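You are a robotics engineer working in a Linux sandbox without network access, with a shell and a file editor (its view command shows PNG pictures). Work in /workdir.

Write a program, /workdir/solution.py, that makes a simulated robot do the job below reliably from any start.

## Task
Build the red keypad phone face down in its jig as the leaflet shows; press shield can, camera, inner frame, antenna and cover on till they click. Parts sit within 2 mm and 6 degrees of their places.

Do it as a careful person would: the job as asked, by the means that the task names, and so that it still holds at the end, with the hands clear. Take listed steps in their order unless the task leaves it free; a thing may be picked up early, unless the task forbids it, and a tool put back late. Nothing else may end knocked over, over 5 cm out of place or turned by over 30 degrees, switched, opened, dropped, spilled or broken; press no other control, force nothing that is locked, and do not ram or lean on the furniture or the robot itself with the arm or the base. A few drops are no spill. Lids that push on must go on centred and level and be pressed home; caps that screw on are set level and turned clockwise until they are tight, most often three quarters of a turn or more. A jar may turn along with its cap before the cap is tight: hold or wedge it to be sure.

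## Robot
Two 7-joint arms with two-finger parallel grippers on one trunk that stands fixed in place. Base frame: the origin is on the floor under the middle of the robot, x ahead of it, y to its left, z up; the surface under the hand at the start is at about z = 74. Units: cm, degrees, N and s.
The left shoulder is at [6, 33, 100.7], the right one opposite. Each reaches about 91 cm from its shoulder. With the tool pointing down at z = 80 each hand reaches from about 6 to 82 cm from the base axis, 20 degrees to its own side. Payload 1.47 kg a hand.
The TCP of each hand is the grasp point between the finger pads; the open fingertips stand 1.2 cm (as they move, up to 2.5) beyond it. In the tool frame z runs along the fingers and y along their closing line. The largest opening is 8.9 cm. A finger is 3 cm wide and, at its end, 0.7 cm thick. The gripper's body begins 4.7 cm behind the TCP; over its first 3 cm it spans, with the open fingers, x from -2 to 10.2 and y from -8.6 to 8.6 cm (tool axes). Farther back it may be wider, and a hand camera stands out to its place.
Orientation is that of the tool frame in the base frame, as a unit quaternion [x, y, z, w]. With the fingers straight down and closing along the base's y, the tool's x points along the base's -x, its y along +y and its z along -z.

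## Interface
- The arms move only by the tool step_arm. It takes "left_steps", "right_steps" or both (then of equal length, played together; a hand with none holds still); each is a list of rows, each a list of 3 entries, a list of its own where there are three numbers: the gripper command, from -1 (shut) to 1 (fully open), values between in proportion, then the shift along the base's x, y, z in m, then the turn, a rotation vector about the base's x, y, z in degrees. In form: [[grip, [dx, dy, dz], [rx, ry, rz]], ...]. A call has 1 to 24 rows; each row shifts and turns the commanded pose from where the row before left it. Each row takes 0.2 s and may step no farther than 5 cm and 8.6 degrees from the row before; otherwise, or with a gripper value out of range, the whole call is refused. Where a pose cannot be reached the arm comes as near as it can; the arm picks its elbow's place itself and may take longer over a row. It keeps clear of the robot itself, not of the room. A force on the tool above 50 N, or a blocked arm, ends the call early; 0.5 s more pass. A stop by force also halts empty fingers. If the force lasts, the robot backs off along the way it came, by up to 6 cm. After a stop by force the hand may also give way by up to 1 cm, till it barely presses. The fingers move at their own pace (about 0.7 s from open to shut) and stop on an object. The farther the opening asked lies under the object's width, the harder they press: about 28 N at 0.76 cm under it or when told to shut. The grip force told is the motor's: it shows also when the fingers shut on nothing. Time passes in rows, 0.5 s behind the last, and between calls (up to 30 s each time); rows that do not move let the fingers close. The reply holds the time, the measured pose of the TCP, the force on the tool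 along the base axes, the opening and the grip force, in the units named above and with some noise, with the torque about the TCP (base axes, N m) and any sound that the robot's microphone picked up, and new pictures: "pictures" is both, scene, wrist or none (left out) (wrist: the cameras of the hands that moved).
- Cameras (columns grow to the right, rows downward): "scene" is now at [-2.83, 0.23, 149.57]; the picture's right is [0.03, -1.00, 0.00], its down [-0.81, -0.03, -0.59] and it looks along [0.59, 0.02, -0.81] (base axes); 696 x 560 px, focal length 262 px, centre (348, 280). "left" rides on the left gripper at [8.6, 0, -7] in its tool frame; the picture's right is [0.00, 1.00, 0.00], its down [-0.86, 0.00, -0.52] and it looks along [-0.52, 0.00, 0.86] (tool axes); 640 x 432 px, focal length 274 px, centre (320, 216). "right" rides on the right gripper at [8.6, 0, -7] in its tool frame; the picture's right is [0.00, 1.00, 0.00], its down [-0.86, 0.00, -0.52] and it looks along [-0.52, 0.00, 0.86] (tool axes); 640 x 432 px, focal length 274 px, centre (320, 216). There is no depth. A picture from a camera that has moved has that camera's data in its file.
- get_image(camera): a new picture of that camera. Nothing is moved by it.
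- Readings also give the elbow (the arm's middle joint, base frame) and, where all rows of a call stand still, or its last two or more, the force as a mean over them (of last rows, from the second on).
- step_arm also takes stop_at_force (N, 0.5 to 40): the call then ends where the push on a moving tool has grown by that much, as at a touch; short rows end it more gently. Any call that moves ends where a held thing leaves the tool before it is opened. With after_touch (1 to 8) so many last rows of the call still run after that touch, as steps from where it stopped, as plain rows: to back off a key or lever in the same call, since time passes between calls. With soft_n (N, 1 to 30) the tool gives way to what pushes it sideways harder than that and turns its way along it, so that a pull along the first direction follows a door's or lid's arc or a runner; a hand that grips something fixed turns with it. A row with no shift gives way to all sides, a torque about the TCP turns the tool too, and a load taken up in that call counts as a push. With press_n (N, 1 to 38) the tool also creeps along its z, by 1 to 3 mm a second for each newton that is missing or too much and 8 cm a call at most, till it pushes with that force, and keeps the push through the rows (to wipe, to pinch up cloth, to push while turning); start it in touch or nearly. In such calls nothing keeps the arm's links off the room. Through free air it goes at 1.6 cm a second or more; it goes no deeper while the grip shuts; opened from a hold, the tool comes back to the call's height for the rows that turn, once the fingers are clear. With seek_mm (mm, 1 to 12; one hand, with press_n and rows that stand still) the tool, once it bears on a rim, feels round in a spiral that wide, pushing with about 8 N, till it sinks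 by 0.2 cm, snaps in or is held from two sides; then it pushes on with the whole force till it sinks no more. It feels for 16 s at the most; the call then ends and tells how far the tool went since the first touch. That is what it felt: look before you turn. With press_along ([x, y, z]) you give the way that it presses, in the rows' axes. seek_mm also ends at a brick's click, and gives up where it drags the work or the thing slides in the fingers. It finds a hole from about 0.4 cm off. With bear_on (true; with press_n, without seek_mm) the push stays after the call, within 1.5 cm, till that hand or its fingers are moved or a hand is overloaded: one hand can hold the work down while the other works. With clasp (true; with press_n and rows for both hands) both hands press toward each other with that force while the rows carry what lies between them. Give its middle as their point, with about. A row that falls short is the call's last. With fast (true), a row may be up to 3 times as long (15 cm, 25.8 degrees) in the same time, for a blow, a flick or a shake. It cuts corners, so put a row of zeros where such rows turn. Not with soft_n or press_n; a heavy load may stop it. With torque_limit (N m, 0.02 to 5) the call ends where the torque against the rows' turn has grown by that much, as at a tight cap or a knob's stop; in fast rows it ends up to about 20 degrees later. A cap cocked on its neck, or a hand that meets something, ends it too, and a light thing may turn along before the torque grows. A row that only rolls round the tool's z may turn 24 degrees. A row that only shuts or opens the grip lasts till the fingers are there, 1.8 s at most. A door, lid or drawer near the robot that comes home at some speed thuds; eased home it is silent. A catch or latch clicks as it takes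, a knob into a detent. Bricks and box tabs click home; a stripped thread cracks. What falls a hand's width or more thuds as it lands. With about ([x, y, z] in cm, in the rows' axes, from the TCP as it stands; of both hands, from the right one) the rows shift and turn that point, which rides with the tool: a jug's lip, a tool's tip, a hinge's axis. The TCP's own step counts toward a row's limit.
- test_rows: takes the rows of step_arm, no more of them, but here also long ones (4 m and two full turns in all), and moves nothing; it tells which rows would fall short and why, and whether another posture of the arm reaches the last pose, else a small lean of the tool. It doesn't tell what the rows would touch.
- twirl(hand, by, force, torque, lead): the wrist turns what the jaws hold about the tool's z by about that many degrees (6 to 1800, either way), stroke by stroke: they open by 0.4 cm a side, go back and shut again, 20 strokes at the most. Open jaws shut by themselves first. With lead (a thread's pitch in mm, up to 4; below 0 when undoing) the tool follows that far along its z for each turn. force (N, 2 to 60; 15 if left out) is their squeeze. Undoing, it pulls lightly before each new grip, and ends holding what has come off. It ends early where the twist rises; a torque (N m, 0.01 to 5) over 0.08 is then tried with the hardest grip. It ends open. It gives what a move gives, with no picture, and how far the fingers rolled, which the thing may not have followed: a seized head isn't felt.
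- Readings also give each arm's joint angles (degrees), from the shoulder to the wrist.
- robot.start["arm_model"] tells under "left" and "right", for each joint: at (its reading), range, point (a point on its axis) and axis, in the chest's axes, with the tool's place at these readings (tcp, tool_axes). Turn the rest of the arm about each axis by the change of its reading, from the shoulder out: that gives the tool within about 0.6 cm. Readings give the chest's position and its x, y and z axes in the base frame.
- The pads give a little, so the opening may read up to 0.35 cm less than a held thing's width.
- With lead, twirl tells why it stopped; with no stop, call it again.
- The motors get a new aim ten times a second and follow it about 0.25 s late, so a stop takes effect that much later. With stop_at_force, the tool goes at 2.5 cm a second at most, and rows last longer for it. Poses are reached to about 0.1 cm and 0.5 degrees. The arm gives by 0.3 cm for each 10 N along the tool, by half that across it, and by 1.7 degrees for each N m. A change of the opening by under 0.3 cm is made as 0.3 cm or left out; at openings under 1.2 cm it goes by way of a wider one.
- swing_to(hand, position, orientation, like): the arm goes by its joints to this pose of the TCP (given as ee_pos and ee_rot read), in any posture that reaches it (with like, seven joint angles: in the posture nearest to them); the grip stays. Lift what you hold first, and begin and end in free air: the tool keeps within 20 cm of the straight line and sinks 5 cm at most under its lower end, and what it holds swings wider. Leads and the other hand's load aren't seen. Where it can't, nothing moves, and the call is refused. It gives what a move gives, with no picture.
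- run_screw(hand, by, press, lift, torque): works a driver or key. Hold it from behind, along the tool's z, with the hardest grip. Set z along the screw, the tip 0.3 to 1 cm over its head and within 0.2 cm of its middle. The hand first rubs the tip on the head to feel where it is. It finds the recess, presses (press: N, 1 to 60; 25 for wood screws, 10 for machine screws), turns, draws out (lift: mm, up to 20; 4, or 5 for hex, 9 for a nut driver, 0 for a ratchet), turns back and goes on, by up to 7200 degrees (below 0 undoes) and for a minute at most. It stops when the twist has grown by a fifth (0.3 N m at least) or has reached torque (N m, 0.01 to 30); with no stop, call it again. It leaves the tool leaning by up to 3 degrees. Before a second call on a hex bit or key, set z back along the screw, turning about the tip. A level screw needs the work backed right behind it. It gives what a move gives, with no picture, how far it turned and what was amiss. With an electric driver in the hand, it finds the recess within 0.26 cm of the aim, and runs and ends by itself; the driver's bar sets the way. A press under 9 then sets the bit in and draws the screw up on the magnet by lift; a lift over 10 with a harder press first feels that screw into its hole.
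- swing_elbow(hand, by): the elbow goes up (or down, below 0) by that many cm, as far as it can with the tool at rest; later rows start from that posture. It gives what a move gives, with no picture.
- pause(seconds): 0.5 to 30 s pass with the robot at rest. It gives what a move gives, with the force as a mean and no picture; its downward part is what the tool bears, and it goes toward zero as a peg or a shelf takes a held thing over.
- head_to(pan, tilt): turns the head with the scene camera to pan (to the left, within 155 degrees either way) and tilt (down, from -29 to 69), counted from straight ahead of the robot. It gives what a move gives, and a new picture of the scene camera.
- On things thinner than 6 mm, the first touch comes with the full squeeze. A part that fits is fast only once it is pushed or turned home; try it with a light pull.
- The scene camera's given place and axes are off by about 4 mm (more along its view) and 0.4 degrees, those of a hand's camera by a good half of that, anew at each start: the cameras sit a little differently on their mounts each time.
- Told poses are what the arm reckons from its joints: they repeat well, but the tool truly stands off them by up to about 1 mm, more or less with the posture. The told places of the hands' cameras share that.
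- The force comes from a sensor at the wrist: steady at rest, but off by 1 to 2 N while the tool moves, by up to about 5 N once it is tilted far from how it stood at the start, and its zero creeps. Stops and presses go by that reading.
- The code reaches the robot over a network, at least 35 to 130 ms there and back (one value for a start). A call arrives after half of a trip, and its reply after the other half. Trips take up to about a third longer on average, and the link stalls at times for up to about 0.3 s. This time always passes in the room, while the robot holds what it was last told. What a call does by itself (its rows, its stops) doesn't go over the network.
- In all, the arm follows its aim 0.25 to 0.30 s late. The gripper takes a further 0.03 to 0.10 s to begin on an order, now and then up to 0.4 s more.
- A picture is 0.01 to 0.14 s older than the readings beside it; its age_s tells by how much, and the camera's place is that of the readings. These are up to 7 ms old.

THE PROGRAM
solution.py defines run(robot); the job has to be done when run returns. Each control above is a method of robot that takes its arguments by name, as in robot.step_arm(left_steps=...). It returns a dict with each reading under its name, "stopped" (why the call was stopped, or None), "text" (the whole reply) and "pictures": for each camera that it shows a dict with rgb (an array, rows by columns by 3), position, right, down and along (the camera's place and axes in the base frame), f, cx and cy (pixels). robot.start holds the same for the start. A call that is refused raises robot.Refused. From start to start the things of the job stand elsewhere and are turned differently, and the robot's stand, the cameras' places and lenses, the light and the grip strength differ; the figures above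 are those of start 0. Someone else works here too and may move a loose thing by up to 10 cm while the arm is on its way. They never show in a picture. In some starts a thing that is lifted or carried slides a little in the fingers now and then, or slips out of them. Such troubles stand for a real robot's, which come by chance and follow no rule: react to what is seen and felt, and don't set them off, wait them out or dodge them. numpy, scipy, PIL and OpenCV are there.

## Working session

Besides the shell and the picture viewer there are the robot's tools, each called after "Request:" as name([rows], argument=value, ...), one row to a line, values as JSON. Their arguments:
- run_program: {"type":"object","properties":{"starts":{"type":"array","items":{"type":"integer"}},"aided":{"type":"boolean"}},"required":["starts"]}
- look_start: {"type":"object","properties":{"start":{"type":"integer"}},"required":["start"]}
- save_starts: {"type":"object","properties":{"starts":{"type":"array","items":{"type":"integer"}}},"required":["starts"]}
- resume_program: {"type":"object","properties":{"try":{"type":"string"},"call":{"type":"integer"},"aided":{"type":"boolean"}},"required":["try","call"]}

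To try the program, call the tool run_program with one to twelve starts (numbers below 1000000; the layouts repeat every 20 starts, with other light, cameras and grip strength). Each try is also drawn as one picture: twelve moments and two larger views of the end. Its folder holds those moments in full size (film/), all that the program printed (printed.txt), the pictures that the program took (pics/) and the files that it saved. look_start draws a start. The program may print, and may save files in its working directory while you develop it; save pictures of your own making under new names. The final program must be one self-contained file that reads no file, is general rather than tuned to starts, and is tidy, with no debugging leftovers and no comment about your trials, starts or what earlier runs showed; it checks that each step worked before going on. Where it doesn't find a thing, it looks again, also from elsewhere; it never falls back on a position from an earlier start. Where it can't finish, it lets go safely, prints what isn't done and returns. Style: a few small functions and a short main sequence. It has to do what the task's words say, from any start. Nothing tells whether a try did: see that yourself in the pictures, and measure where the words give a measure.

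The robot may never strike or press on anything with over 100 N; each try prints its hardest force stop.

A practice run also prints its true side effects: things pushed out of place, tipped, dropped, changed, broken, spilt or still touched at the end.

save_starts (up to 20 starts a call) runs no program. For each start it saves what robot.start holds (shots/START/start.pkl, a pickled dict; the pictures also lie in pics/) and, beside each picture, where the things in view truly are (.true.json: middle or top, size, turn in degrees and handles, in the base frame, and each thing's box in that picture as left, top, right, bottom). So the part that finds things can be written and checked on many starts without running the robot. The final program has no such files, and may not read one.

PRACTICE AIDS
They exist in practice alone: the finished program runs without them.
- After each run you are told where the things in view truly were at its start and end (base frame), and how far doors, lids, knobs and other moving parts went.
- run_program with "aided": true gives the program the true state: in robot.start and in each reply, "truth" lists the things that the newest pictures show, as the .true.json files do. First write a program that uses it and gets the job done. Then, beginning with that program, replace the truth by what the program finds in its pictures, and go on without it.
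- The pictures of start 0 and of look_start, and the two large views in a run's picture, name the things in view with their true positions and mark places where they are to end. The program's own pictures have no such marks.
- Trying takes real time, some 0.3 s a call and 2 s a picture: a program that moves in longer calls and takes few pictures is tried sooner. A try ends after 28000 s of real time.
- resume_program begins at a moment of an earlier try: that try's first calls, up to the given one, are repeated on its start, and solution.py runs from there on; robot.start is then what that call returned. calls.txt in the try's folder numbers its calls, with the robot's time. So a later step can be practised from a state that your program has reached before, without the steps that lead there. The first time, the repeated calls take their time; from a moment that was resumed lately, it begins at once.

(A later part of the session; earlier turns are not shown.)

```bash
cd /workdir; cut -c1-330 runs/010_start2/printed.txt
```

```text
cal [48.937 -6.028 75.232] turn [0.   0.   0.09] 0.892504667911443 mount [-0.032 -0.053 -0.158] turn [-0.32  0.25  0.2 ]
touch stopped in row 6 (right hand): the force on the tool changed by as much as was asked; the commanded pose now lies on the row's line, as far along as the tool got 4.56 0.1649830907847445
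cal [49.041 -5.978 75.421] turn [0.   0.   0.04] 0.8857447944474106 mount [ 0.118 -0.084 -0.088] turn [-0.12 -0.11  0.04]
touch stopped in row 8 (left hand): the force on the tool changed by as much as was asked; the commanded pose now lies on the row's line, as far along as the tool got 4.56 -0.023808003477469697
===== keymat 63
found [ 37.92  -16.533  75.79 ] turn [0.   0.   0.09] 0.9449423815620999
gap 3.72 4.48 0.2 [0.3, -0.3, -0.1] moved [ 0.039 -0.312 -2.109] turn [-0.23  0.23 -0.37] was [-0.018  0.011 -2.06 ] turn [ 0.11  0.23 -0.37]
held [ 0.024 -0.083 -2.047] turn [0.12 0.23 0.27] 0.18181818181818182
held free [-0.091 -0.111 -1.924] turn [0.4  0.61 0.3 ] 0.19003115264797507
base [-0.01  -0.     0.022] turn [0. 0. 0.] 0.8260869565217391
held again [-0.166 -0.117 -2.073] turn [0.12 0.23 0.76] 0.1021671826625387
hover [-0.019 -0.007  0.528] turn [0.   0.11 0.21]
open 4.93 [0.2, 0.0, 0.1] ["right joints allow a turn about the tool's z of: [300.0, -70.0]"]
RESULT keymat [ 0.217  0.284 -0.009] turn [ 2.14 -3.91  0.95] 0.3290155440414508
REL keymat [0.212 0.29  0.006] turn [ 2.29 -3.9   0.94] 0.9069767441860465 base [ 0.005 -0.007 -0.014] turn [-0.15 -0.02  0.  ]
===== screen 98
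found [36.035 12.502 75.66 ] turn [0.   0.   0.04] 1.0
gap 4.59 4.6 27.5 [0.0, 0.0, 0.4] moved [-0.037  0.039 -2.   ] turn [  0.13   0.51 -89.96] was [-0.037 -0.008 -1.97 ] turn [ -0.25   0.13 -89.96]
held [ 0.018 -0.009 -1.943] turn [ -0.25   0.13 -88.57] 0.8678756476683938
held free [ 0.012 -0.001 -1.923] turn [ -1.75  -1.59 -89.88] 0.9896907216494846
base [-0.     0.007 -0.005] turn [0.   0.   0.03] 0.8702460850111857
held again [-0.033 -0.011 -1.931] turn [ -0.25   0.13 -88.58] 0.8940568475452196
hover [0.005 0.025 0.397] turn [ 0.08 -0.24 -0.11]
open 5.01 [0.0, 0.3, 0.6] ["left joints allow a turn about the tool's z of: [150.0, -260.0]"]
RESULT screen [-0.012  0.018  0.164] turn [ 3.67 -0.01 -1.26] 0.990909090909091
REL screen [-0.01   0.027  0.145] turn [ 3.3   0.01 -1.23] 0.8231768231768232 base [-0.002 -0.005  0.018] turn [ 0.37 -0.03 -0.03]
===== earpiece 142
found [ 46.963 -24.519  75.652] turn [0.   0.   0.27] 0.8669354838709677
gap 1.6 1.59 19.8 [0.5, 0.0, 0.1] moved [-0.016  0.011 -2.278] turn [ 0.    0.23 -0.07] was [-0.016  0.011 -2.278] turn [ 0.    0.23 -0.07]
held [ 0.024 -0.034 -2.276] turn [-0.    0.23 -0.63] 1.0
held free [ 0.074 -0.036 -2.33 ] turn [ 0.21 -0.28 -0.75] 1.0
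base [ 0.035 -0.012 -0.032] turn [0.   0.   0.06] 0.8676122931442081
held again [ 0.009 -0.036 -2.274] turn [-0.    0.23 -0.42] 1.0
hover [-0.012  0.02   0.31 ] turn [-0.    0.    0.23]
open 1.99 [0.8, -1.5, 0.2] ["right joints allow a turn about the tool's z of: [300.0, -60.0]"]
RESULT earpiece [-0.014  0.072  0.035] turn [-0.53 -0.28  0.48] 0.8508064516129032
REL earpiece [-0.018  0.03   0.01 ] turn [-0.33 -0.22  0.37] 0.8421717171717171 base [0.004 0.032 0.019] turn [-0.2  -0.06  0.11]
===== main board 182
found [49.523 12.525 75.423] turn [ 0.    0.   -0.01] 0.9492682926829268
gap 5.01 5.0 27.8 [0.5, 0.0, 0.2] moved [ 0.013  0.004 -1.908] turn [-0.34 -0.   -0.01] was [ 0.003  0.009 -1.887] turn [ 0.11  0.   -0.01]
held [ 0.026  0.01  -1.862] turn [ 0.11  0.   -0.1 ] 0.8604166666666667
held free [ 0.022  0.006 -1.848] turn [ 1.03 -0.06 -0.06] 0.8663883089770354
base [-0.029  0.009  0.07 ] turn [0.   0.   0.12] 0.6832844574780058
held again [ 0.006  0.002 -1.86 ] turn [ 0.11  0.   -0.07] 0.9272349272349273
hover [0.014 0.022 0.393] turn [ 0.46 -0.   -0.11]
open 5.35 [0.0, 0.2, 0.2] ["left joints allow a turn about the tool's z of: [70.0, -350.0]"]
RESULT main board [ 0.008 -0.016 -0.008] turn [-0.4  -0.1  -0.09] 0.9005847953216374
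REL main board [ 0.001 -0.03   0.014] turn [ 0.12 -0.01 -0.09] 0.9082969432314411 base [ 0.008  0.01  -0.023] turn [-0.52 -0.09  0.  ]
===== shield can 255
found [ 53.968 -16.517  75.385] turn [0.  0.  0.1] 0.8592233009708737
gap 3.0 3.0 27.4 [0.4, 0.0, 0.2] moved [ 0.038 -0.002 -2.215] turn [-0.11  0.    0.1 ] was [ 0.028  0.012 -2.215] turn [ 0.23 -0.    0.22]
held [ 0.015 -0.03  -2.216] turn [ 0.23 -0.    1.41] 0.9520958083832335
held free [-0.012 -0.028 -2.186] turn [-1.41  0.33  0.36] 0.9550898203592815
base [-0.029 -0.001  0.064] turn [0.  0.  0.1] 0.8111658456486043
held again [ 0.012 -0.031 -2.209] turn [ 0.23 -0.    1.48] 0.9790419161676647
hover [0.016 0.005 0.4  ] turn [ 0.11 -0.35  0.03]
down ["right joints allow a turn about the tool's z of: [270.0, -70.0]", "stopped in row 6 (right hand): the force on the tool changed by as much as was asked; the commanded pose now lies on the row's line, as far along as t"] [0.014 0.031 0.099] turn [0.   0.23 0.15] [0.2, -0.4, 1.4]
press ["right joints allow a turn about the tool's z of: [270.0, -70.0]", 'heard: snap'] [-1.8, -3.7, 20.2] [ 0.098  0.124 -0.071] turn [ 0.34 -0.12  0.15]
open 3.39 [0.3, -0.1, 0.1] ["right joints allow a turn about the tool's z of: [270.0, -70.0]", 'heard: pop']
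RESULT shield can [0.024 0.032 0.101] turn [-0.01 -0.02 -0.99] 0.9854368932038835
REL shield can [-0.002 -0.004  0.104] turn [-0.48 -0.11 -0.87] 0.9172413793103448 base [ 0.025  0.031 -0.009] turn [ 0.48  0.09 -0.12]
===== camera 306
found [33.637 -8.923 75.2  ] turn [  0.     0.   -36.35] 0.8508064516129032
gap 1.15 1.185 21.5 [0.2, -0.1, -0.1] moved [ 0.021 -0.012 -2.21 ] turn [-0.18 -0.54  0.26] was [ 0.021 -0.012 -2.21 ] turn [-0.18 -0.54  0.26]
held [ 0.077  0.039 -2.196] turn [-0.18 -0.54  0.33] 0.56
held free [-0.021  0.044 -2.078] turn [-0.69 -1.23  0.37] 0.5866666666666667
base [0.012 0.017 0.05 ] turn [0.   0.   0.03] 0.775840597758406
held again [ 0.052 -0.035 -2.191] turn [-0.18 -0.54  0.47] 0.7368421052631579
hover [ 0.005 -0.016  0.421] turn [-0.53 -0.08  0.13]
down ["right joints allow a turn about the tool's z of: [280.0, -60.0]", "stopped in row 6 (right hand): the force on the tool changed by as much as was asked; the commanded pose now lies on the row's line, as far along as t"] [-0.005  0.026  0.071] turn [ 0.05 -0.08  0.12] [0.0, -0.1, 0.9]
press ["right joints allow a turn about the tool's z of: [280.0, -60.0]", 'heard: snap'] [-3.2, -5.1, 19.9] [ 0.119  0.09  -0.069] turn [ 0.16 -0.43  0.12]
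open 1.6 [-0.1, 0.1, 1.8] ["right joints allow a turn about the tool's z of: [280.0, -60.0]"]
RESULT camera [ 0.041 -0.011  0.016] turn [ 0.45  1.53 -0.01] 0.8024193548387096
REL camera [ 0.028  0.026 -0.012] turn [-1.57  1.6  -0.03] 0.8667466986794717 base [ 0.014 -0.016  0.022] turn [ 2.02 -0.08 -0.01]
===== sim card 355
found [ 39.406 -25.037  75.453] turn [0.   0.   0.11] 1.0
gap 2.49 2.5 27.4 [-0.2, 0.0, 0.2] moved [-0.009 -0.033 -2.177] turn [ 0.11 -0.11 -0.12] was [-0.019 -0.023 -2.177] turn [ 0.11 -0.11 -0.12]
held [ 0.056 -0.035 -2.173] turn [ 0.11 -0.12  3.16] 1.0
held free [ 0.003 -0.04  -2.112] turn [-0.48  0.91  3.2 ] 0.9548387096774194
base [ 0.01  -0.009  0.049] turn [ 0.    0.   -0.01] 0.8207831325301205
held again [ 0.058 -0.042 -2.16 ] turn [ 0.11 -0.12  4.02] 0.7834394904458599
hover [ 0.023 -0.002  0.434] turn [ 0.33 -0.25  0.27]
open 2.88 [0.2, 0.1, 0.2] ["right joints allow a turn about the tool's z of: [270.0, -70.0]"]
RESULT sim card [-0.042 -0.045  0.198] turn [-0.26 -1.32 -4.26] 0.9761904761904762
REL sim card [-0.042 -0.038  0.152] turn [-1.65 -1.57 -4.37] 0.8929159802306426 base [-0.    -0.003  0.049] turn [1.4  0.2  0.12]
===== motor 401
found [ 53.955 -24.482  75.976] turn [0.   0.   0.01] 0.90625
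gap 1.48 1.5 20.7 [0.1, 0.0, 0.2] moved [-0.625  0.005 -2.195] turn [ 0.13 -0.25 89.93] was [-0.625  0.005 -2.195] turn [ 0.13 -0.25 89.93]
held [-0.591 -0.048 -2.193] turn [ 0.13 -0.26 90.47] 1.0
held free [-0.56  -0.05  -2.231] turn [-0.74 -0.69 90.62] 1.0
base [ 0.058 -0.005  0.065] turn [0. 0. 0.] 0.7962962962962963
held again [-0.591 -0.031 -2.186] turn [ 0.13 -0.26 90.5 ] 1.0
hover [-0.012 -0.002  0.382] turn [-0.08 -0.08  0.08]
down ["right joints allow a turn about the tool's z of: [190.0, -150.0]", "stopped in row 6 (right hand): the force on the tool changed by as much as was asked; the commanded pose now lies on the row's line, as far along as t"] [-0.009  0.033 -0.064] turn [ 0.32 -0.   -0.49] [0.2, 0.1, 0.8]
open 1.93 [0.1, 0.2, 0.2] ["right joints allow a turn about the tool's z of: [190.0, -150.0]"]
RESULT motor [ 0.031  0.015 -0.121] turn [-15.95  -1.    -1.52] 0.6830357142857143
REL motor [ 0.062  0.024 -0.107] turn [-16.58  -0.79  -1.42] 0.8489583333333334 base [-0.028  0.001 -0.011] turn [ 0.63 -0.23 -0.06]
===== inner frame 433
found [49.526  4.02  75.079] turn [ 0.    0.   -0.01] 0.997037037037037
gap 5.07 5.1 27.2 [0.1, 0.4, 0.0] moved [ 0.036  0.001 -1.951] turn [ 0.34  0.   -0.12] was [ 0.026 -0.009 -1.921] turn [ 0.34  0.   -0.12]
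held [ 0.03  -0.005 -1.952] turn [ 0.34 -0.   -0.06] 0.9566563467492261
held free [ 0.035 -0.005 -1.968] turn [ 0.3  -0.11 -0.06] 0.9567901234567902
base [0.009 0.021 0.098] turn [0.   0.   0.03] 0.864321608040201
held again [ 0.011  0.004 -1.956] turn [ 0.34 -0.   -0.09] 0.8827160493827161
hover [ 0.001 -0.08   0.359] turn [0.   0.   0.41]
down ["left joints allow a turn about the tool's z of: [70.0, -350.0]", "stopped in row 5 (left hand): the force on the tool changed by as much as was asked; the commanded pose now lies on the row's line, as far along as th"] [0.041 0.02  0.059] turn [ 0.   -0.   -0.05] [0.1, -0.1, 0.7]
press ["left joints allow a turn about the tool's z of: [70.0, -350.0]"] [-7.7, 4.7, 18.6] [ 0.061 -0.044  0.019] turn [-0.11  0.    0.07]
open 5.52 [-0.1, 0.2, 0.1] ["left joints allow a turn about the tool's z of: [70.0, -350.0]"]
RESULT inner frame [0.026 0.034 0.097] turn [ 0.31  0.06 -0.07] 0.9571639586410635
REL inner frame [0.026 0.034 0.097] turn [ 0.31  0.06 -0.07] 0.0 base [0. 0. 0.] turn [ 0.  0. -0.]
===== antenna 506
found [ 53.943 -32.012  75.784] turn [0.  0.  0.1] 0.9955882352941177
gap 2.6 2.58 27.4 [-0.1, 0.2, 0.0] moved [ 0.017 -0.041 -2.266] turn [-0.23 -0.34  0.1 ] was [ 0.017 -0.041 -2.266] turn [-0.23 -0.34  0.1 ]
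held [ 0.074 -0.02  -2.256] turn [-0.23 -0.34  0.09] 1.0
held free [ 0.067 -0.019 -2.246] turn [-0.17 -0.08  0.13] 1.0
base [0.075 0.032 0.137] turn [0.   0.   0.07] 0.9742813918305597
held again [ 0.075 -0.028 -2.24 ] turn [-0.23 -0.34  0.18] 1.0
hover [0.018 0.002 0.435] turn [-0.   -0.    0.03]
down ["right joints allow a turn about the tool's z of: [280.0, -60.0]", "stopped in row 6 (right hand): the force on the tool changed by as much as was asked; the commanded pose now lies on the row's line, as far along as t"] [0.019 0.042 0.015] turn [-0.   -0.    0.03] [0.0, -0.3, 0.8]
press ["right joints allow a turn about the tool's z of: [280.0, -60.0]"] [-4.2, -4.8, 19.5] [ 0.132  0.066 -0.134] turn [ 0.11 -0.34 -0.09]
open 3.0 [-0.1, 0.2, 0.0] ["right joints allow a turn about the tool's z of: [280.0, -60.0]"]
RESULT antenna [ 0.008 -0.051  0.202] turn [ 0.16 -2.41 -0.25] 0.9279411764705883
REL antenna [ 0.032 -0.032  0.159] turn [ 0.19 -2.34 -0.1 ] 0.9129746835443038 base [-0.022 -0.006  0.036] turn [-0.03 -0.07 -0.15]
===== loudspeaker 564
found [ 46.936 -16.531  75.776] turn [0. 0. 0.] 0.9268867924528302
gap 1.12 1.92 0.1 [-0.2, -1.0, 3.3] moved [-0.009  0.01  -2.444] turn [-0.23  0.11  0.  ] was [ 0.026 -0.02  -2.274] turn [-0.23 -0.    0.  ]
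held [-0.095  0.002 -2.289] turn [-0.23 -0.    0.  ] 0.07142857142857142
held free [-0.109  0.098 -2.294] turn [-0.2   0.05 -0.  ] 0.09183673469387756
base [0.037 0.062 0.189] turn [0.   0.   0.03] 0.8628158844765343
held again [ 0.052 -0.006 -2.27 ] turn [-0.23 -0.    0.  ] 0.05102040816326531
hover [-0.026 -0.008  0.413] turn [ 0.11  0.11 -0.11]
down ["right joints allow a turn about the tool's z of: [270.0, -70.0]", "stopped in row 6 (right hand): the force on the tool changed by as much as was asked; the commanded pose now lies on the row's line, as far along as t"] [ 0.004 -0.002 -0.007] turn [ 0.    0.11 -0.11] [-0.1, 0.2, 0.8]
open 2.32 [-0.1, 0.3, -0.1] ["right joints allow a turn about the tool's z of: [270.0, -70.0]"]
RESULT loudspeaker [-0.15  -0.099  0.086] turn [-3.93  2.17  0.  ] 0.36792452830188677
REL loudspeaker [-0.132 -0.035  0.083] turn [-3.77  2.23 -0.26] 0.8374816983894583 base [-0.016 -0.044  0.008] turn [-0.16 -0.06  0.27]
===== battery 608
found [36.043  4.018 75.784] turn [0.   0.   0.04] 0.9980392156862745
gap 3.61 3.58 27.3 [-0.3, 0.6, 0.1] moved [ 0.018 -0.001 -2.156] turn [-0.23 -0.11  0.15] was [ 0.018 -0.001 -2.146] turn [-0.23 -0.11  0.15]
held [-0.005  0.042 -2.17 ] turn [-0.23 -0.11  0.08] 0.8603603603603603
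held free [ 0.012  0.043 -2.196] turn [-0.42 -0.23  0.02] 0.8642533936651584
base [0.002 0.046 0.24 ] turn [0.   0.   0.12] 0.8534278959810875
held again [ 0.021 -0.005 -2.157] turn [-0.23 -0.11  0.09] 0.8444444444444444
hover [0.002 0.033 0.417] turn [ 0.23 -0.23 -0.19]
down ["left joints allow a turn about the tool's z of: [70.0, -350.0]", "stopped in row 5 (left hand): the force on the tool changed by as much as was asked; the commanded pose now lies on the row's line, as far along as th"] [ 0.064 -0.021  0.176] turn [ 0.11 -0.    0.04] [-0.4, 0.3, 1.0]
open 4.0 [-0.2, 0.4, 0.2] ["left joints allow a turn about the tool's z of: [70.0, -350.0]"]
RESULT battery [ 0.074 -0.005  0.041] turn [ 4.49 -0.22 -0.17] 0.9917864476386037
REL battery [0.04  0.009 0.038] turn [ 4.22 -0.61  0.14] 0.8192307692307692 base [ 0.03  -0.012  0.003] turn [ 0.26  0.4  -0.29]
===== cover 666
found [46.432 26.044 76.068] turn [ -0.    -0.   -90.16] 0.9887640449438202
gap 5.6 5.58 27.2 [0.0, 0.5, 0.5] moved [ 0.002  0.002 -1.462] turn [  0.13   0.38 179.92] was [ 0.012  0.006 -1.472] turn [  0.13   0.13 179.92]
held [-0.003  0.009 -1.465] turn [  0.13   0.13 179.91] 0.982532751091703
held free [-0.003  0.01  -1.468] turn [  0.02   0.21 179.9 ] 0.9781659388646288
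base [0.02  0.038 0.13 ] turn [0.  0.  0.1] 0.9904306220095693
held again [-0.003 -0.029 -1.488] turn [  0.13   0.13 179.9 ] 0.8818380743982495
hover [0.001 0.01  0.424] turn [-0.26 -0.08 -0.01]
down ["left joints allow a turn about the tool's z of: [250.0, -100.0]", "stopped in row 6 (left hand): the force on the tool changed by as much as was asked; the commanded pose now lies on the row's line, as far along as th"] [-0.022 -0.012 -0.105] turn [ 0.42  0.03 -0.01] [-0.4, 0.3, 1.3]
press ["left joints allow a turn about the tool's z of: [250.0, -100.0]"] [-5.3, 7.4, 20.6] [-0.012 -0.095 -0.135] turn [ 0.31  0.03 -0.12]
open 5.99 [0.1, 0.4, 0.5] ["left joints allow a turn about the tool's z of: [250.0, -100.0]"]
RESULT cover [-0.008 -0.088 -0.059] turn [ 0.13 -0.29 -0.02] 0.991701244813278
REL cover [-0.008 -0.088 -0.059] turn [ 0.13 -0.29 -0.02] 0.0 base [0. 0. 0.] turn [ 0.  0. -0.]
```

```bash
cd /workdir && ls && ls runs && cat src/a_shapes.py src/b_models.py
```

```text
build.py
cal0.py
cal1.py
cal_l.npy
cal_r.npy
d2.pkl
dv.py
exp1.py
exp2.py
expc.py
lib0.py
og.py
og2.py
pics
poses2.pkl
ref.py
ref2.py
ref3.py
runs
shots
solution.py
src
start0
t1.py
truth.py
v
vw.py
002_start3
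003_start3
004_start3
005_start3
006_start2
007_start2
008_start2
009_start2
010_start1
010_start2
"""Builds the red keypad phone in its jig.

Every part is described by its outline and print. Template matching finds a part, and fitting the
description's edges to pictures of a hand camera measures it. Lengths are in cm, angles in degrees.
A part's own frame has x towards the phone's earpiece end, y to the left and z = 0 in its top face.
"""
import cv2
import numpy as np
from scipy.spatial.transform import Rotation

# ---------------------------------------------------------------- what the parts look like

MAT, WHITE, BLACK = (100, 145, 185), (220, 215, 200), (35, 35, 35)
RED, GREEN, BLUE = (175, 40, 38), (35, 105, 55), (50, 85, 170)
GOLD, YELLOW, ORANGE = (205, 170, 70), (235, 195, 45), (220, 120, 40)
GREY, SILVER, CREAM = (100, 100, 100), (180, 180, 180), (240, 200, 120)


def box(x, y, long, wide, radius=0.0):
    """The corners of a rounded rectangle, counter-clockwise."""
    arc = np.linspace(0, np.pi / 2, 7 if radius else 1)
    corners = []
    for k, sign in enumerate(((1, 1), (-1, 1), (-1, -1), (1, -1))):
        middle = np.array([x, y]) + np.array(sign) * (np.array([long, wide]) / 2 - radius)
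        corners.append(middle + radius * np.c_[np.cos(arc + k * np.pi / 2), np.sin(arc + k * np.pi / 2)])
    return np.vstack(corners)


def disc(x, y, diameter):
    return box(x, y, diameter, diameter, diameter / 2)


def patch(polygon, colour, z=0.0, depth=0.0):
    """A flat print (no depth), a solid that reaches down from z, or a pit (depth below zero)."""
    return np.array(polygon, float), colour, z, depth


class Shape:
    """Patches, the first being the body, and points along their edges."""

    def __init__(self, *patches):
        self.patches = patches
        self.size = np.ptp(patches[0][0], axis=0)
        self.low = np.r_[-self.size / 2, patches[0][2] - patches[0][3]]
        self.high = np.r_[self.size / 2, max(z for _, _, z, _ in patches)]
        spacing = np.clip(self.size.max() / 50, 0.06, 0.14)
        rows = []
        for index, (polygon, colour, z, depth) in enumerate(patches):
            points, normals = along_edges(polygon, spacing)
            tone = np.zeros((len(points), 3))
            if not depth:
                tone = self.colour_at(points + 0.03 * normals) - self.colour_at(points - 0.03 * normals)
            ones = np.ones(len(points))
            rows.append(np.c_[points, z * ones, normals * (-1 if depth < 0 else 1), abs(depth) * ones, tone, index * ones])
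        rows = np.vstack(rows)
        rows = rows[(rows[:, 5] > 0) | rows[:, 6:9].any(axis=1)]
        self.points, self.normals = rows[:, :3], np.c_[rows[:, 3:5], np.zeros(len(rows))]
        self.depths, self.index = rows[:, 5], rows[:, 9]
        self.tones = rows[:, 6:9] / np.maximum(np.linalg.norm(rows[:, 6:9], axis=1, keepdims=True), 1)

    def colour_at(self, points):
        colours = np.tile(np.array(MAT, float), (len(points), 1))
        for polygon, colour, _, _ in self.patches:
            inside = [cv2.pointPolygonTest(polygon.astype('f4'), tuple(p), False) > 0 for p in points]
            colours[inside] = colour
        return colours


def along_edges(polygon, spacing):
    """Evenly spaced points on a polygon and their outward normals."""
    sides = np.roll(polygon, -1, axis=0) - polygon
    lengths = np.linalg.norm(sides, axis=1)
    ends = np.cumsum(lengths)
    count = max(8, 4 * round(ends[-1] / spacing / 4))
    at = (np.arange(count) + 0.5) * ends[-1] / count
    side = np.searchsorted(ends, at)
    tangents = sides[side] / lengths[side, None]
    return polygon[side] + tangents * (at - ends[side] + lengths[side])[:, None], tangents[:, ::-1] * (1, -1)



PIN_HOLES = ((5.3, 1.8), (-5.6, -1.5))
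SHAPES = {
    'shell': Shape(patch(box(0, 0, 12.58, 5.58, 0.95), RED, 0.21, 0.39),
                   patch(box(0, 0, 12.19, 5.19, 0.75), RED, 0.365, 0.15),
                   patch(box(2.1, 0, 4.2, 3.4), BLACK),
                   patch(box(-2.9, 0, 4.2, 4.0, 0.35), WHITE, -0.05, -0.13),
                   patch(box(5.22, 0, 1.23, 1.93, 0.2), BLACK, 0.18, 0.17),
                   patch(box(5.22, 0, 0.98, 1.68, 0.1), RED, 0.18, -0.17)),
    'keymat': Shape(patch(box(0, 0, 4.58, 4.48, 0.2), WHITE, 0, 0.3),
                    patch(disc(1.49, 0, 1.26), BLACK), patch(disc(1.49, 0, 0.81), WHITE),
                    *[patch(disc(0.37 - 0.69 * i, 1.25 * j, 0.365), GREY) for i in range(4) for j in (-1, 0, 1)]),
    'screen': Shape(patch(box(0, 0, 4.6, 3.8, 0.1), WHITE, -0.02, 0.3),
                    patch(box(0, 0, 4.3, 3.5), SILVER),
                    patch(box(-1.325, 0, 1.64, 1.97), ORANGE), patch(box(-0.905, 0, 0.44, 1.26), BLACK)),
    'earpiece': Shape(patch(box(0, 0, 0.89, 1.59, 0.25), GOLD, -0.025, 0.335), patch(box(0, 0, 0.5, 1.0), BLACK)),
    'main board': Shape(patch(box(0, 0, 12.0, 5.0, 0.65), GREEN, 0, 0.08),
                        patch(box(0.8, 0, 1.5, 2.5), BLACK),
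                        *[patch(box(0.8 + i, 0.5 * j, 0.32, 0.26), GOLD) for i in (-0.3, 0.3) for j in (-1, 0, 1)],
                        patch(box(-1.55, 0.95, 0.9, 0.9), BLACK, 0.09, 0.09),
                        patch(box(-1.5, -0.9, 0.6, 1.0), BLACK, 0.09, 0.09),
                        patch(box(3.9, -1.7, 1.78, 0.99, 0.15), BLACK, 0.22, 0.21),
                        patch(box(-3.8, 0, 2.3, 3.1), GOLD),
                        patch(box(-3.85, 0.55, 1.1, 1.1), BLACK, 0.09, 0.09),
                        patch(box(-3.85, -0.65, 0.9, 0.7), BLACK, 0.09, 0.09)),
    'shield can': Shape(patch(box(0, 0, 2.2, 3.0, 0.1), SILVER, 0, 0.3),
                        *[patch(disc(0.1 + 0.5 * i, 0.5 * j, 0.28), GREY) for i in (-1, 0, 1) for j in range(-2, 3)]),
    'camera': Shape(patch(box(0, 0, 1.185, 1.185, 0.05), BLACK, 0, 0.57), patch(disc(0, 0, 0.9), BLACK, 0.28, 0.27)),
    'sim card': Shape(patch([(0.75, 1.25), (-0.75, 1.25), (-0.75, -0.95), (-0.45, -1.25), (0.75, -1.25)],
                            YELLOW, 0, 0.02),
                      patch([(0, -1.0), (0.45, -0.25), (0.15, -0.25), (0.15, 0.88), (-0.15, 0.88),
                             (-0.15, -0.25), (-0.45, -0.25)], BLACK)),
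    'motor': Shape(patch(box(0, 0, 1.5, 0.7, 0.12), BLUE, -0.08, 0.52), patch(box(0, 0, 1.0, 0.36), WHITE)),
    'inner frame': Shape(patch(box(0, 0, 12.1, 5.1, 0.7), GREY, 0, 0.47),
                         patch(box(4.1, 0, 1.3, 1.3, 0.1), MAT, 0, -0.01),
                         patch(box(3.9, -1.7, 1.65, 0.86, 0.1), MAT, 0, -0.01),
                         patch(box(0.8, 0, 1.2, 2.2, 0.1), MAT, 0, -0.01),
                         patch(box(2.35, -0.8, 0.3, 1.4), GOLD),
                         *[patch(disc(x, y, 0.34), BLACK) for x, y in PIN_HOLES]),
    'antenna': Shape(patch(box(0, 0, 0.8, 2.58, 0.05), ORANGE, -0.02, 0.41),
                     *[patch(box(x, 0, 0.1, 2.2), CREAM) for x in (-0.19, 0, 0.19)]),
    'loudspeaker': Shape(patch(disc(0, 0, 1.92), SILVER, 0, 0.45),
                         patch(disc(0, 0, 1.5), BLACK), patch(disc(0, 0, 0.6), SILVER)),
    'battery': Shape(patch(box(0, 0, 5.18, 3.58, 0.2), WHITE, -0.02, 0.46),
                     patch(box(1.985, 0, 1.0, 3.4), ORANGE),
                     *[patch(box(2.063, y, 0.55, 0.28), CREAM) for y in (-0.34, -0.75, -1.16)]),
    'cover': Shape(patch(box(0, 0, 12.58, 5.58, 0.95), RED, -0.04, 1.48),
                   patch(box(4.1, 0, 1.6, 1.6, 0.7), BLACK),
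                   *[patch(disc(x, 0.4 + 0.2 * j, 0.11), BLACK)
                     for x in (-4.7, -4.5, -4.3, -4.1) for j in range(-3, 4)]),
}
```

```bash
cd /workdir && cat src/c_vision.py src/d_hand.py
```

```text
# ---------------------------------------------------------------- poses and pictures


def pose(position=(0, 0, 0), turn=(0, 0, 0)):
    """A 4 x 4 pose from a position and a rotation vector."""
    matrix = np.eye(4)
    matrix[:3, :3] = Rotation.from_rotvec(np.array(turn, float), degrees=True).as_matrix()
    matrix[:3, 3] = position
    return matrix


def flat(position, yaw=0.0):
    return pose(position, (0, 0, yaw))


def apply(matrix, points):
    return points @ matrix[:3, :3].T + matrix[:3, 3]


def turn_of(matrix):
    return Rotation.from_matrix(matrix[:3, :3]).as_rotvec(degrees=True)


def yaw_of(matrix):
    return np.degrees(np.arctan2(matrix[1, 0], matrix[0, 0]))


def tilt_of(matrix):
    return np.degrees(np.arccos(min(1.0, matrix[2, 2])))


inv = np.linalg.inv


class View:
    """A picture, its camera's pose, and boxes (pose, low corner, high corner) that block the sight."""

    def __init__(self, picture, mount=np.eye(4), blinds=()):
        self.rgb = cv2.GaussianBlur(picture['rgb'].astype('f4'), (0, 0), 0.6)
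        self.told = pose(picture['position'])
        self.told[:3, :3] = Rotation.from_matrix(np.c_[picture['right'], picture['down'], picture['along']]).as_matrix()
        self.camera = self.told @ mount
        self.focal, self.centre = picture['f'], np.array([picture['cx'], picture['cy']]) - 0.5
        self.blinds = list(blinds)

    def project(self, points, camera=None):
        local = apply(inv(self.camera if camera is None else camera), points)
        return self.focal * local[..., :2] / np.maximum(local[..., 2:], 1e-3) + self.centre

    def sees(self, points):
        pixels = self.project(points)
        seen = ((pixels > 3) & (pixels < np.array(self.rgb.shape[1::-1]) - 4)).all(axis=-1)
        for frame, low, high in self.blinds:
            eye = apply(inv(frame), self.camera[:3, 3])
            ray = apply(inv(frame), points) - eye + 1e-9
            one, other = (low - eye) / ray, (high - eye) / ray
            enters, leaves = np.minimum(one, other).max(axis=-1), np.maximum(one, other).min(axis=-1)
            seen &= (enters > leaves) | (enters > 1) | (leaves < 0)
        return seen

    def sample(self, pixels):
        pixels = pixels.astype('f4')
        return cv2.remap(self.rgb, pixels[..., 0], pixels[..., 1], cv2.INTER_LINEAR, borderMode=cv2.BORDER_REPLICATE)


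def visible_edges(shape, place, view):
    """The edge points that a view shows: in the part's frame, as pixels, their normals there, their numbers."""
    eye = apply(inv(place), view.camera[:3, 3])
    points = shape.points.copy()
    wall_shows = ((eye - points) * shape.normals).sum(axis=1) > 0
    points[:, 2] -= shape.depths * wall_shows
    numbers = np.flatnonzero(view.sees(apply(place, points)))
    points = points[numbers]
    pixels = view.project(apply(place, points))
    tangents = view.project(apply(place, points + 0.01 * np.cross((0, 0, 1), shape.normals[numbers]))) - pixels
    normals = tangents[:, ::-1] * (-1, 1) / np.linalg.norm(tangents, axis=1, keepdims=True)
    return points, pixels, normals, numbers


def edge_strength(view, pixels, normals, tones):
    """How fast the colour changes along the normals: in the print's sense, or in any for an outline."""
    change = view.sample(pixels + 0.7 * normals[:, None]) - view.sample(pixels - 0.7 * normals[:, None])
    printed = tones.any(axis=1)[:, None]
    return np.where(printed, np.einsum('ijk,ik->ij', change, tones), np.linalg.norm(change, axis=2))


def best_shift(shape, place, view, span):
    """The shift in pixels, up to span, that lays the part's edges best on those of the picture."""
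    _, pixels, normals, numbers = visible_edges(shape, place, view)
    if len(pixels) < 10 or not span:
        return np.zeros(2)
    shifts = np.mgrid[-span:span + 1, -span:span + 1].reshape(2, -1).T
    strength = edge_strength(view, pixels[:, None] + shifts, normals, shape.tones[numbers])
    return shifts[np.tanh(np.maximum(strength, 0) / 40).sum(axis=0).argmax()]


def match_edges(shape, place, view, reach, span=0):
    """Pairs edge points with the nearest strong edges of the picture, up to reach pixels off."""
    points, pixels, normals, numbers = visible_edges(shape, place, view)
    if not len(points):
        return points, pixels, normals, np.zeros(0), numbers
    pixels = pixels + best_shift(shape, place, view, span)
    offsets = np.arange(-reach - 0.5, reach + 0.6, 0.5)
    strength = edge_strength(view, pixels[:, None] + offsets[:, None] * normals[:, None], normals, shape.tones[numbers])
    before, here, after = strength[:, :-2], strength[:, 1:-1], strength[:, 2:]
    peaks = np.where((here > before) & (here >= after), here * np.exp(-(offsets[1:-1] / reach) ** 2), 0)
    best = np.arange(len(points)), peaks.argmax(axis=1)
    bend = np.minimum(before[best] - 2 * here[best] + after[best], -1e-6)
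    shift = offsets[1:-1][best[1]] + 0.25 * np.clip((before[best] - after[best]) / bend, -1, 1)
    weights = np.clip((here[best] - 6) / 24, 0, 1) * (peaks[best] > 0)
    return points, pixels + shift[:, None] * normals, normals, weights, numbers


def fit(shape, guess, views, spread, mount_spread=(0,) * 6, span=0):
    """Fits a pose to the views. spread tells how far it may lie from the guess (3 shifts, 3 turns, in
    the part's axes), mount_spread how far the camera may sit from where the views have it.
    Returns the pose, the share of edge points that agree with it, and the change to the camera."""
    spread = np.r_[spread, mount_spread, [0.008] * 3 * len(views)]
    free = np.flatnonzero(spread)

    def unpack(values):
        full = np.zeros(len(spread))
        full[free] = values * spread[free]
        mount = pose(full[6:9], full[9:12])
        cameras = [pose(shake) @ camera @ mount for shake, camera in zip(full[12:].reshape(-1, 3), told)]
        return guess @ pose(full[:3], full[3:6]), cameras, mount

    def misses(values):
        place, cameras, _ = unpack(values)
        return np.concatenate([((view.project(apply(place, points), camera) - targets) * normals).sum(axis=1)
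                               for view, camera, (points, targets, normals, _, _) in zip(views, cameras, matches)])

    told = [view.camera for view in views]
    values = np.zeros(len(free))
    for reach, span in ((3, span), (3, 0), (2, 0), (1.5, 0), (1.5, 0)):
        place, cameras, _ = unpack(values)
        for view, camera in zip(views, cameras):
            view.camera = camera
        matches = [match_edges(shape, place, view, reach, span) for view in views]
        strengths = np.concatenate([match[3] for match in matches])
        miss = misses(values)
        slopes = np.array([misses(values + step) - miss for step in 1e-3 * np.eye(len(free))]).T / 1e-3
        step = np.zeros(len(free))
        for width in (4 * span + 0.25 * reach,) + (0.25 * reach,) * 4:
            weights = strengths / (1 + ((miss + slopes @ step) / width) ** 2) / 0.6 ** 2
            step = -np.linalg.solve(slopes.T * weights @ slopes + np.eye(len(free)), slopes.T * weights @ miss + values)
        values = values + step
    for view, camera in zip(views, told):
        view.camera = camera
    agree = (strengths > 0.1) & (np.abs(misses(values)) < 0.7)
    place, _, mount = unpack(values)
    return place, agree.sum() / max(len(agree), 20), mount



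# ---------------------------------------------------------------- a hand

WIDEST = 8.9
FLIP = pose(turn=(0, 180, 0))


def finger_length(gap):
    """How far the fingertips stand beyond the TCP."""
    return np.interp(gap, (0, 2, 3, 4, 5, 5.6, 7, 8.9), (2.5, 2.55, 2.52, 2.45, 2.33, 2.24, 1.92, 1.25))


def raised(place, by):
    return pose((0, 0, by)) @ place


class Hand:
    """An arm. Its place is the TCP's pose, with z up the fingers and x away from the camera."""

    def __init__(self, robot, side):
        self.robot, self.side = robot, side
        self.sign = 1 if side == 'left' else -1
        self.shoulder = np.array([6, 33 * self.sign])
        self.mount, self.opening = np.eye(4), WIDEST
        self.read(robot.start)

    def read(self, reply):
        turn = Rotation.from_quat(reply[self.side + '_ee_rot']).as_rotvec(degrees=True)
        self.place = pose(reply[self.side + '_ee_pos'], turn) @ FLIP
        self.gap = reply[self.side + '_finger_gap']
        return reply

    def terms(self, place):
        """Position, yaw within the wrist's range, and lean."""
        yaw = self.sign * ((self.sign * yaw_of(place) + 70) % 360 - 70)
        return np.r_[place[:3, 3], yaw, turn_of(flat((0, 0, 0), -yaw) @ place)]

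    def rows(self, targets, stride):
        """Rows that lead from the present place through the targets."""
        rows, before = [], self.place
        for target in targets:
            one, other = self.terms(before), self.terms(target)
            count = 1 + int(max(np.linalg.norm((other - one)[:3]) / stride, np.linalg.norm((other - one)[3:]) / 8))
            for terms in np.linspace(one, other, count + 1)[1:]:
                place = flat(terms[:3], terms[3]) @ pose(turn=terms[4:])
                rows.append([2 * self.opening / WIDEST - 1, list((place - before)[:3, 3] / 100),
                             list(turn_of(place @ inv(before)))])
                before = place
        return rows

    def move(self, *targets, stride=4.0, rest=1, **options):
        rows = self.rows(list(targets) + [targets[-1]] * rest, stride)
        for first in range(0, len(rows), 24):
            reply = self.read(self.robot.step_arm(**{self.side + '_steps': rows[first:first + 24]}, **options))
            if reply['stopped']:
                break
        return reply

    def grip(self, opening):
        self.opening = np.clip(opening, 0, WIDEST)
        return self.move(self.place)

    def settle(self, target, within=0.02, tries=12):
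        """Lands on the target again and again, until it is hit that closely."""
        self.move(target)
        for attempt in range(tries):
            miss = (target - self.place)[:3, 3]
            if np.abs(miss / (1, 1, 2)).max() <= within * (1 + attempt / tries):
                break
            self.move(raised(target, 0.3), target)

    def look(self):
        """A view from the hand's camera, in which the fingers block the sight."""
        picture = self.move(self.place, rest=0, pictures='wrist')['pictures'][self.side]
        tip, half = finger_length(self.gap), self.gap / 2
        blinds = [(self.place, np.array([-3, -9, 4.5]), np.array([3, 9, 20]))]
        for side in (self.place, self.place @ flat((0, 0, 0), 180)):
            blinds += [(side, np.array([-1.6, half - 0.1, -tip - 0.1]), np.array([1.6, half + 0.9, 3])),
                       (side, np.array([-1.6, half, 1.5 - tip]), np.array([1.6, half + 1.6, 6])),
                       (side, np.array([-1.8, half - 1, 4 - tip]), np.array([1.8, 9, 6]))]
        return View(picture, self.mount, blinds)
```

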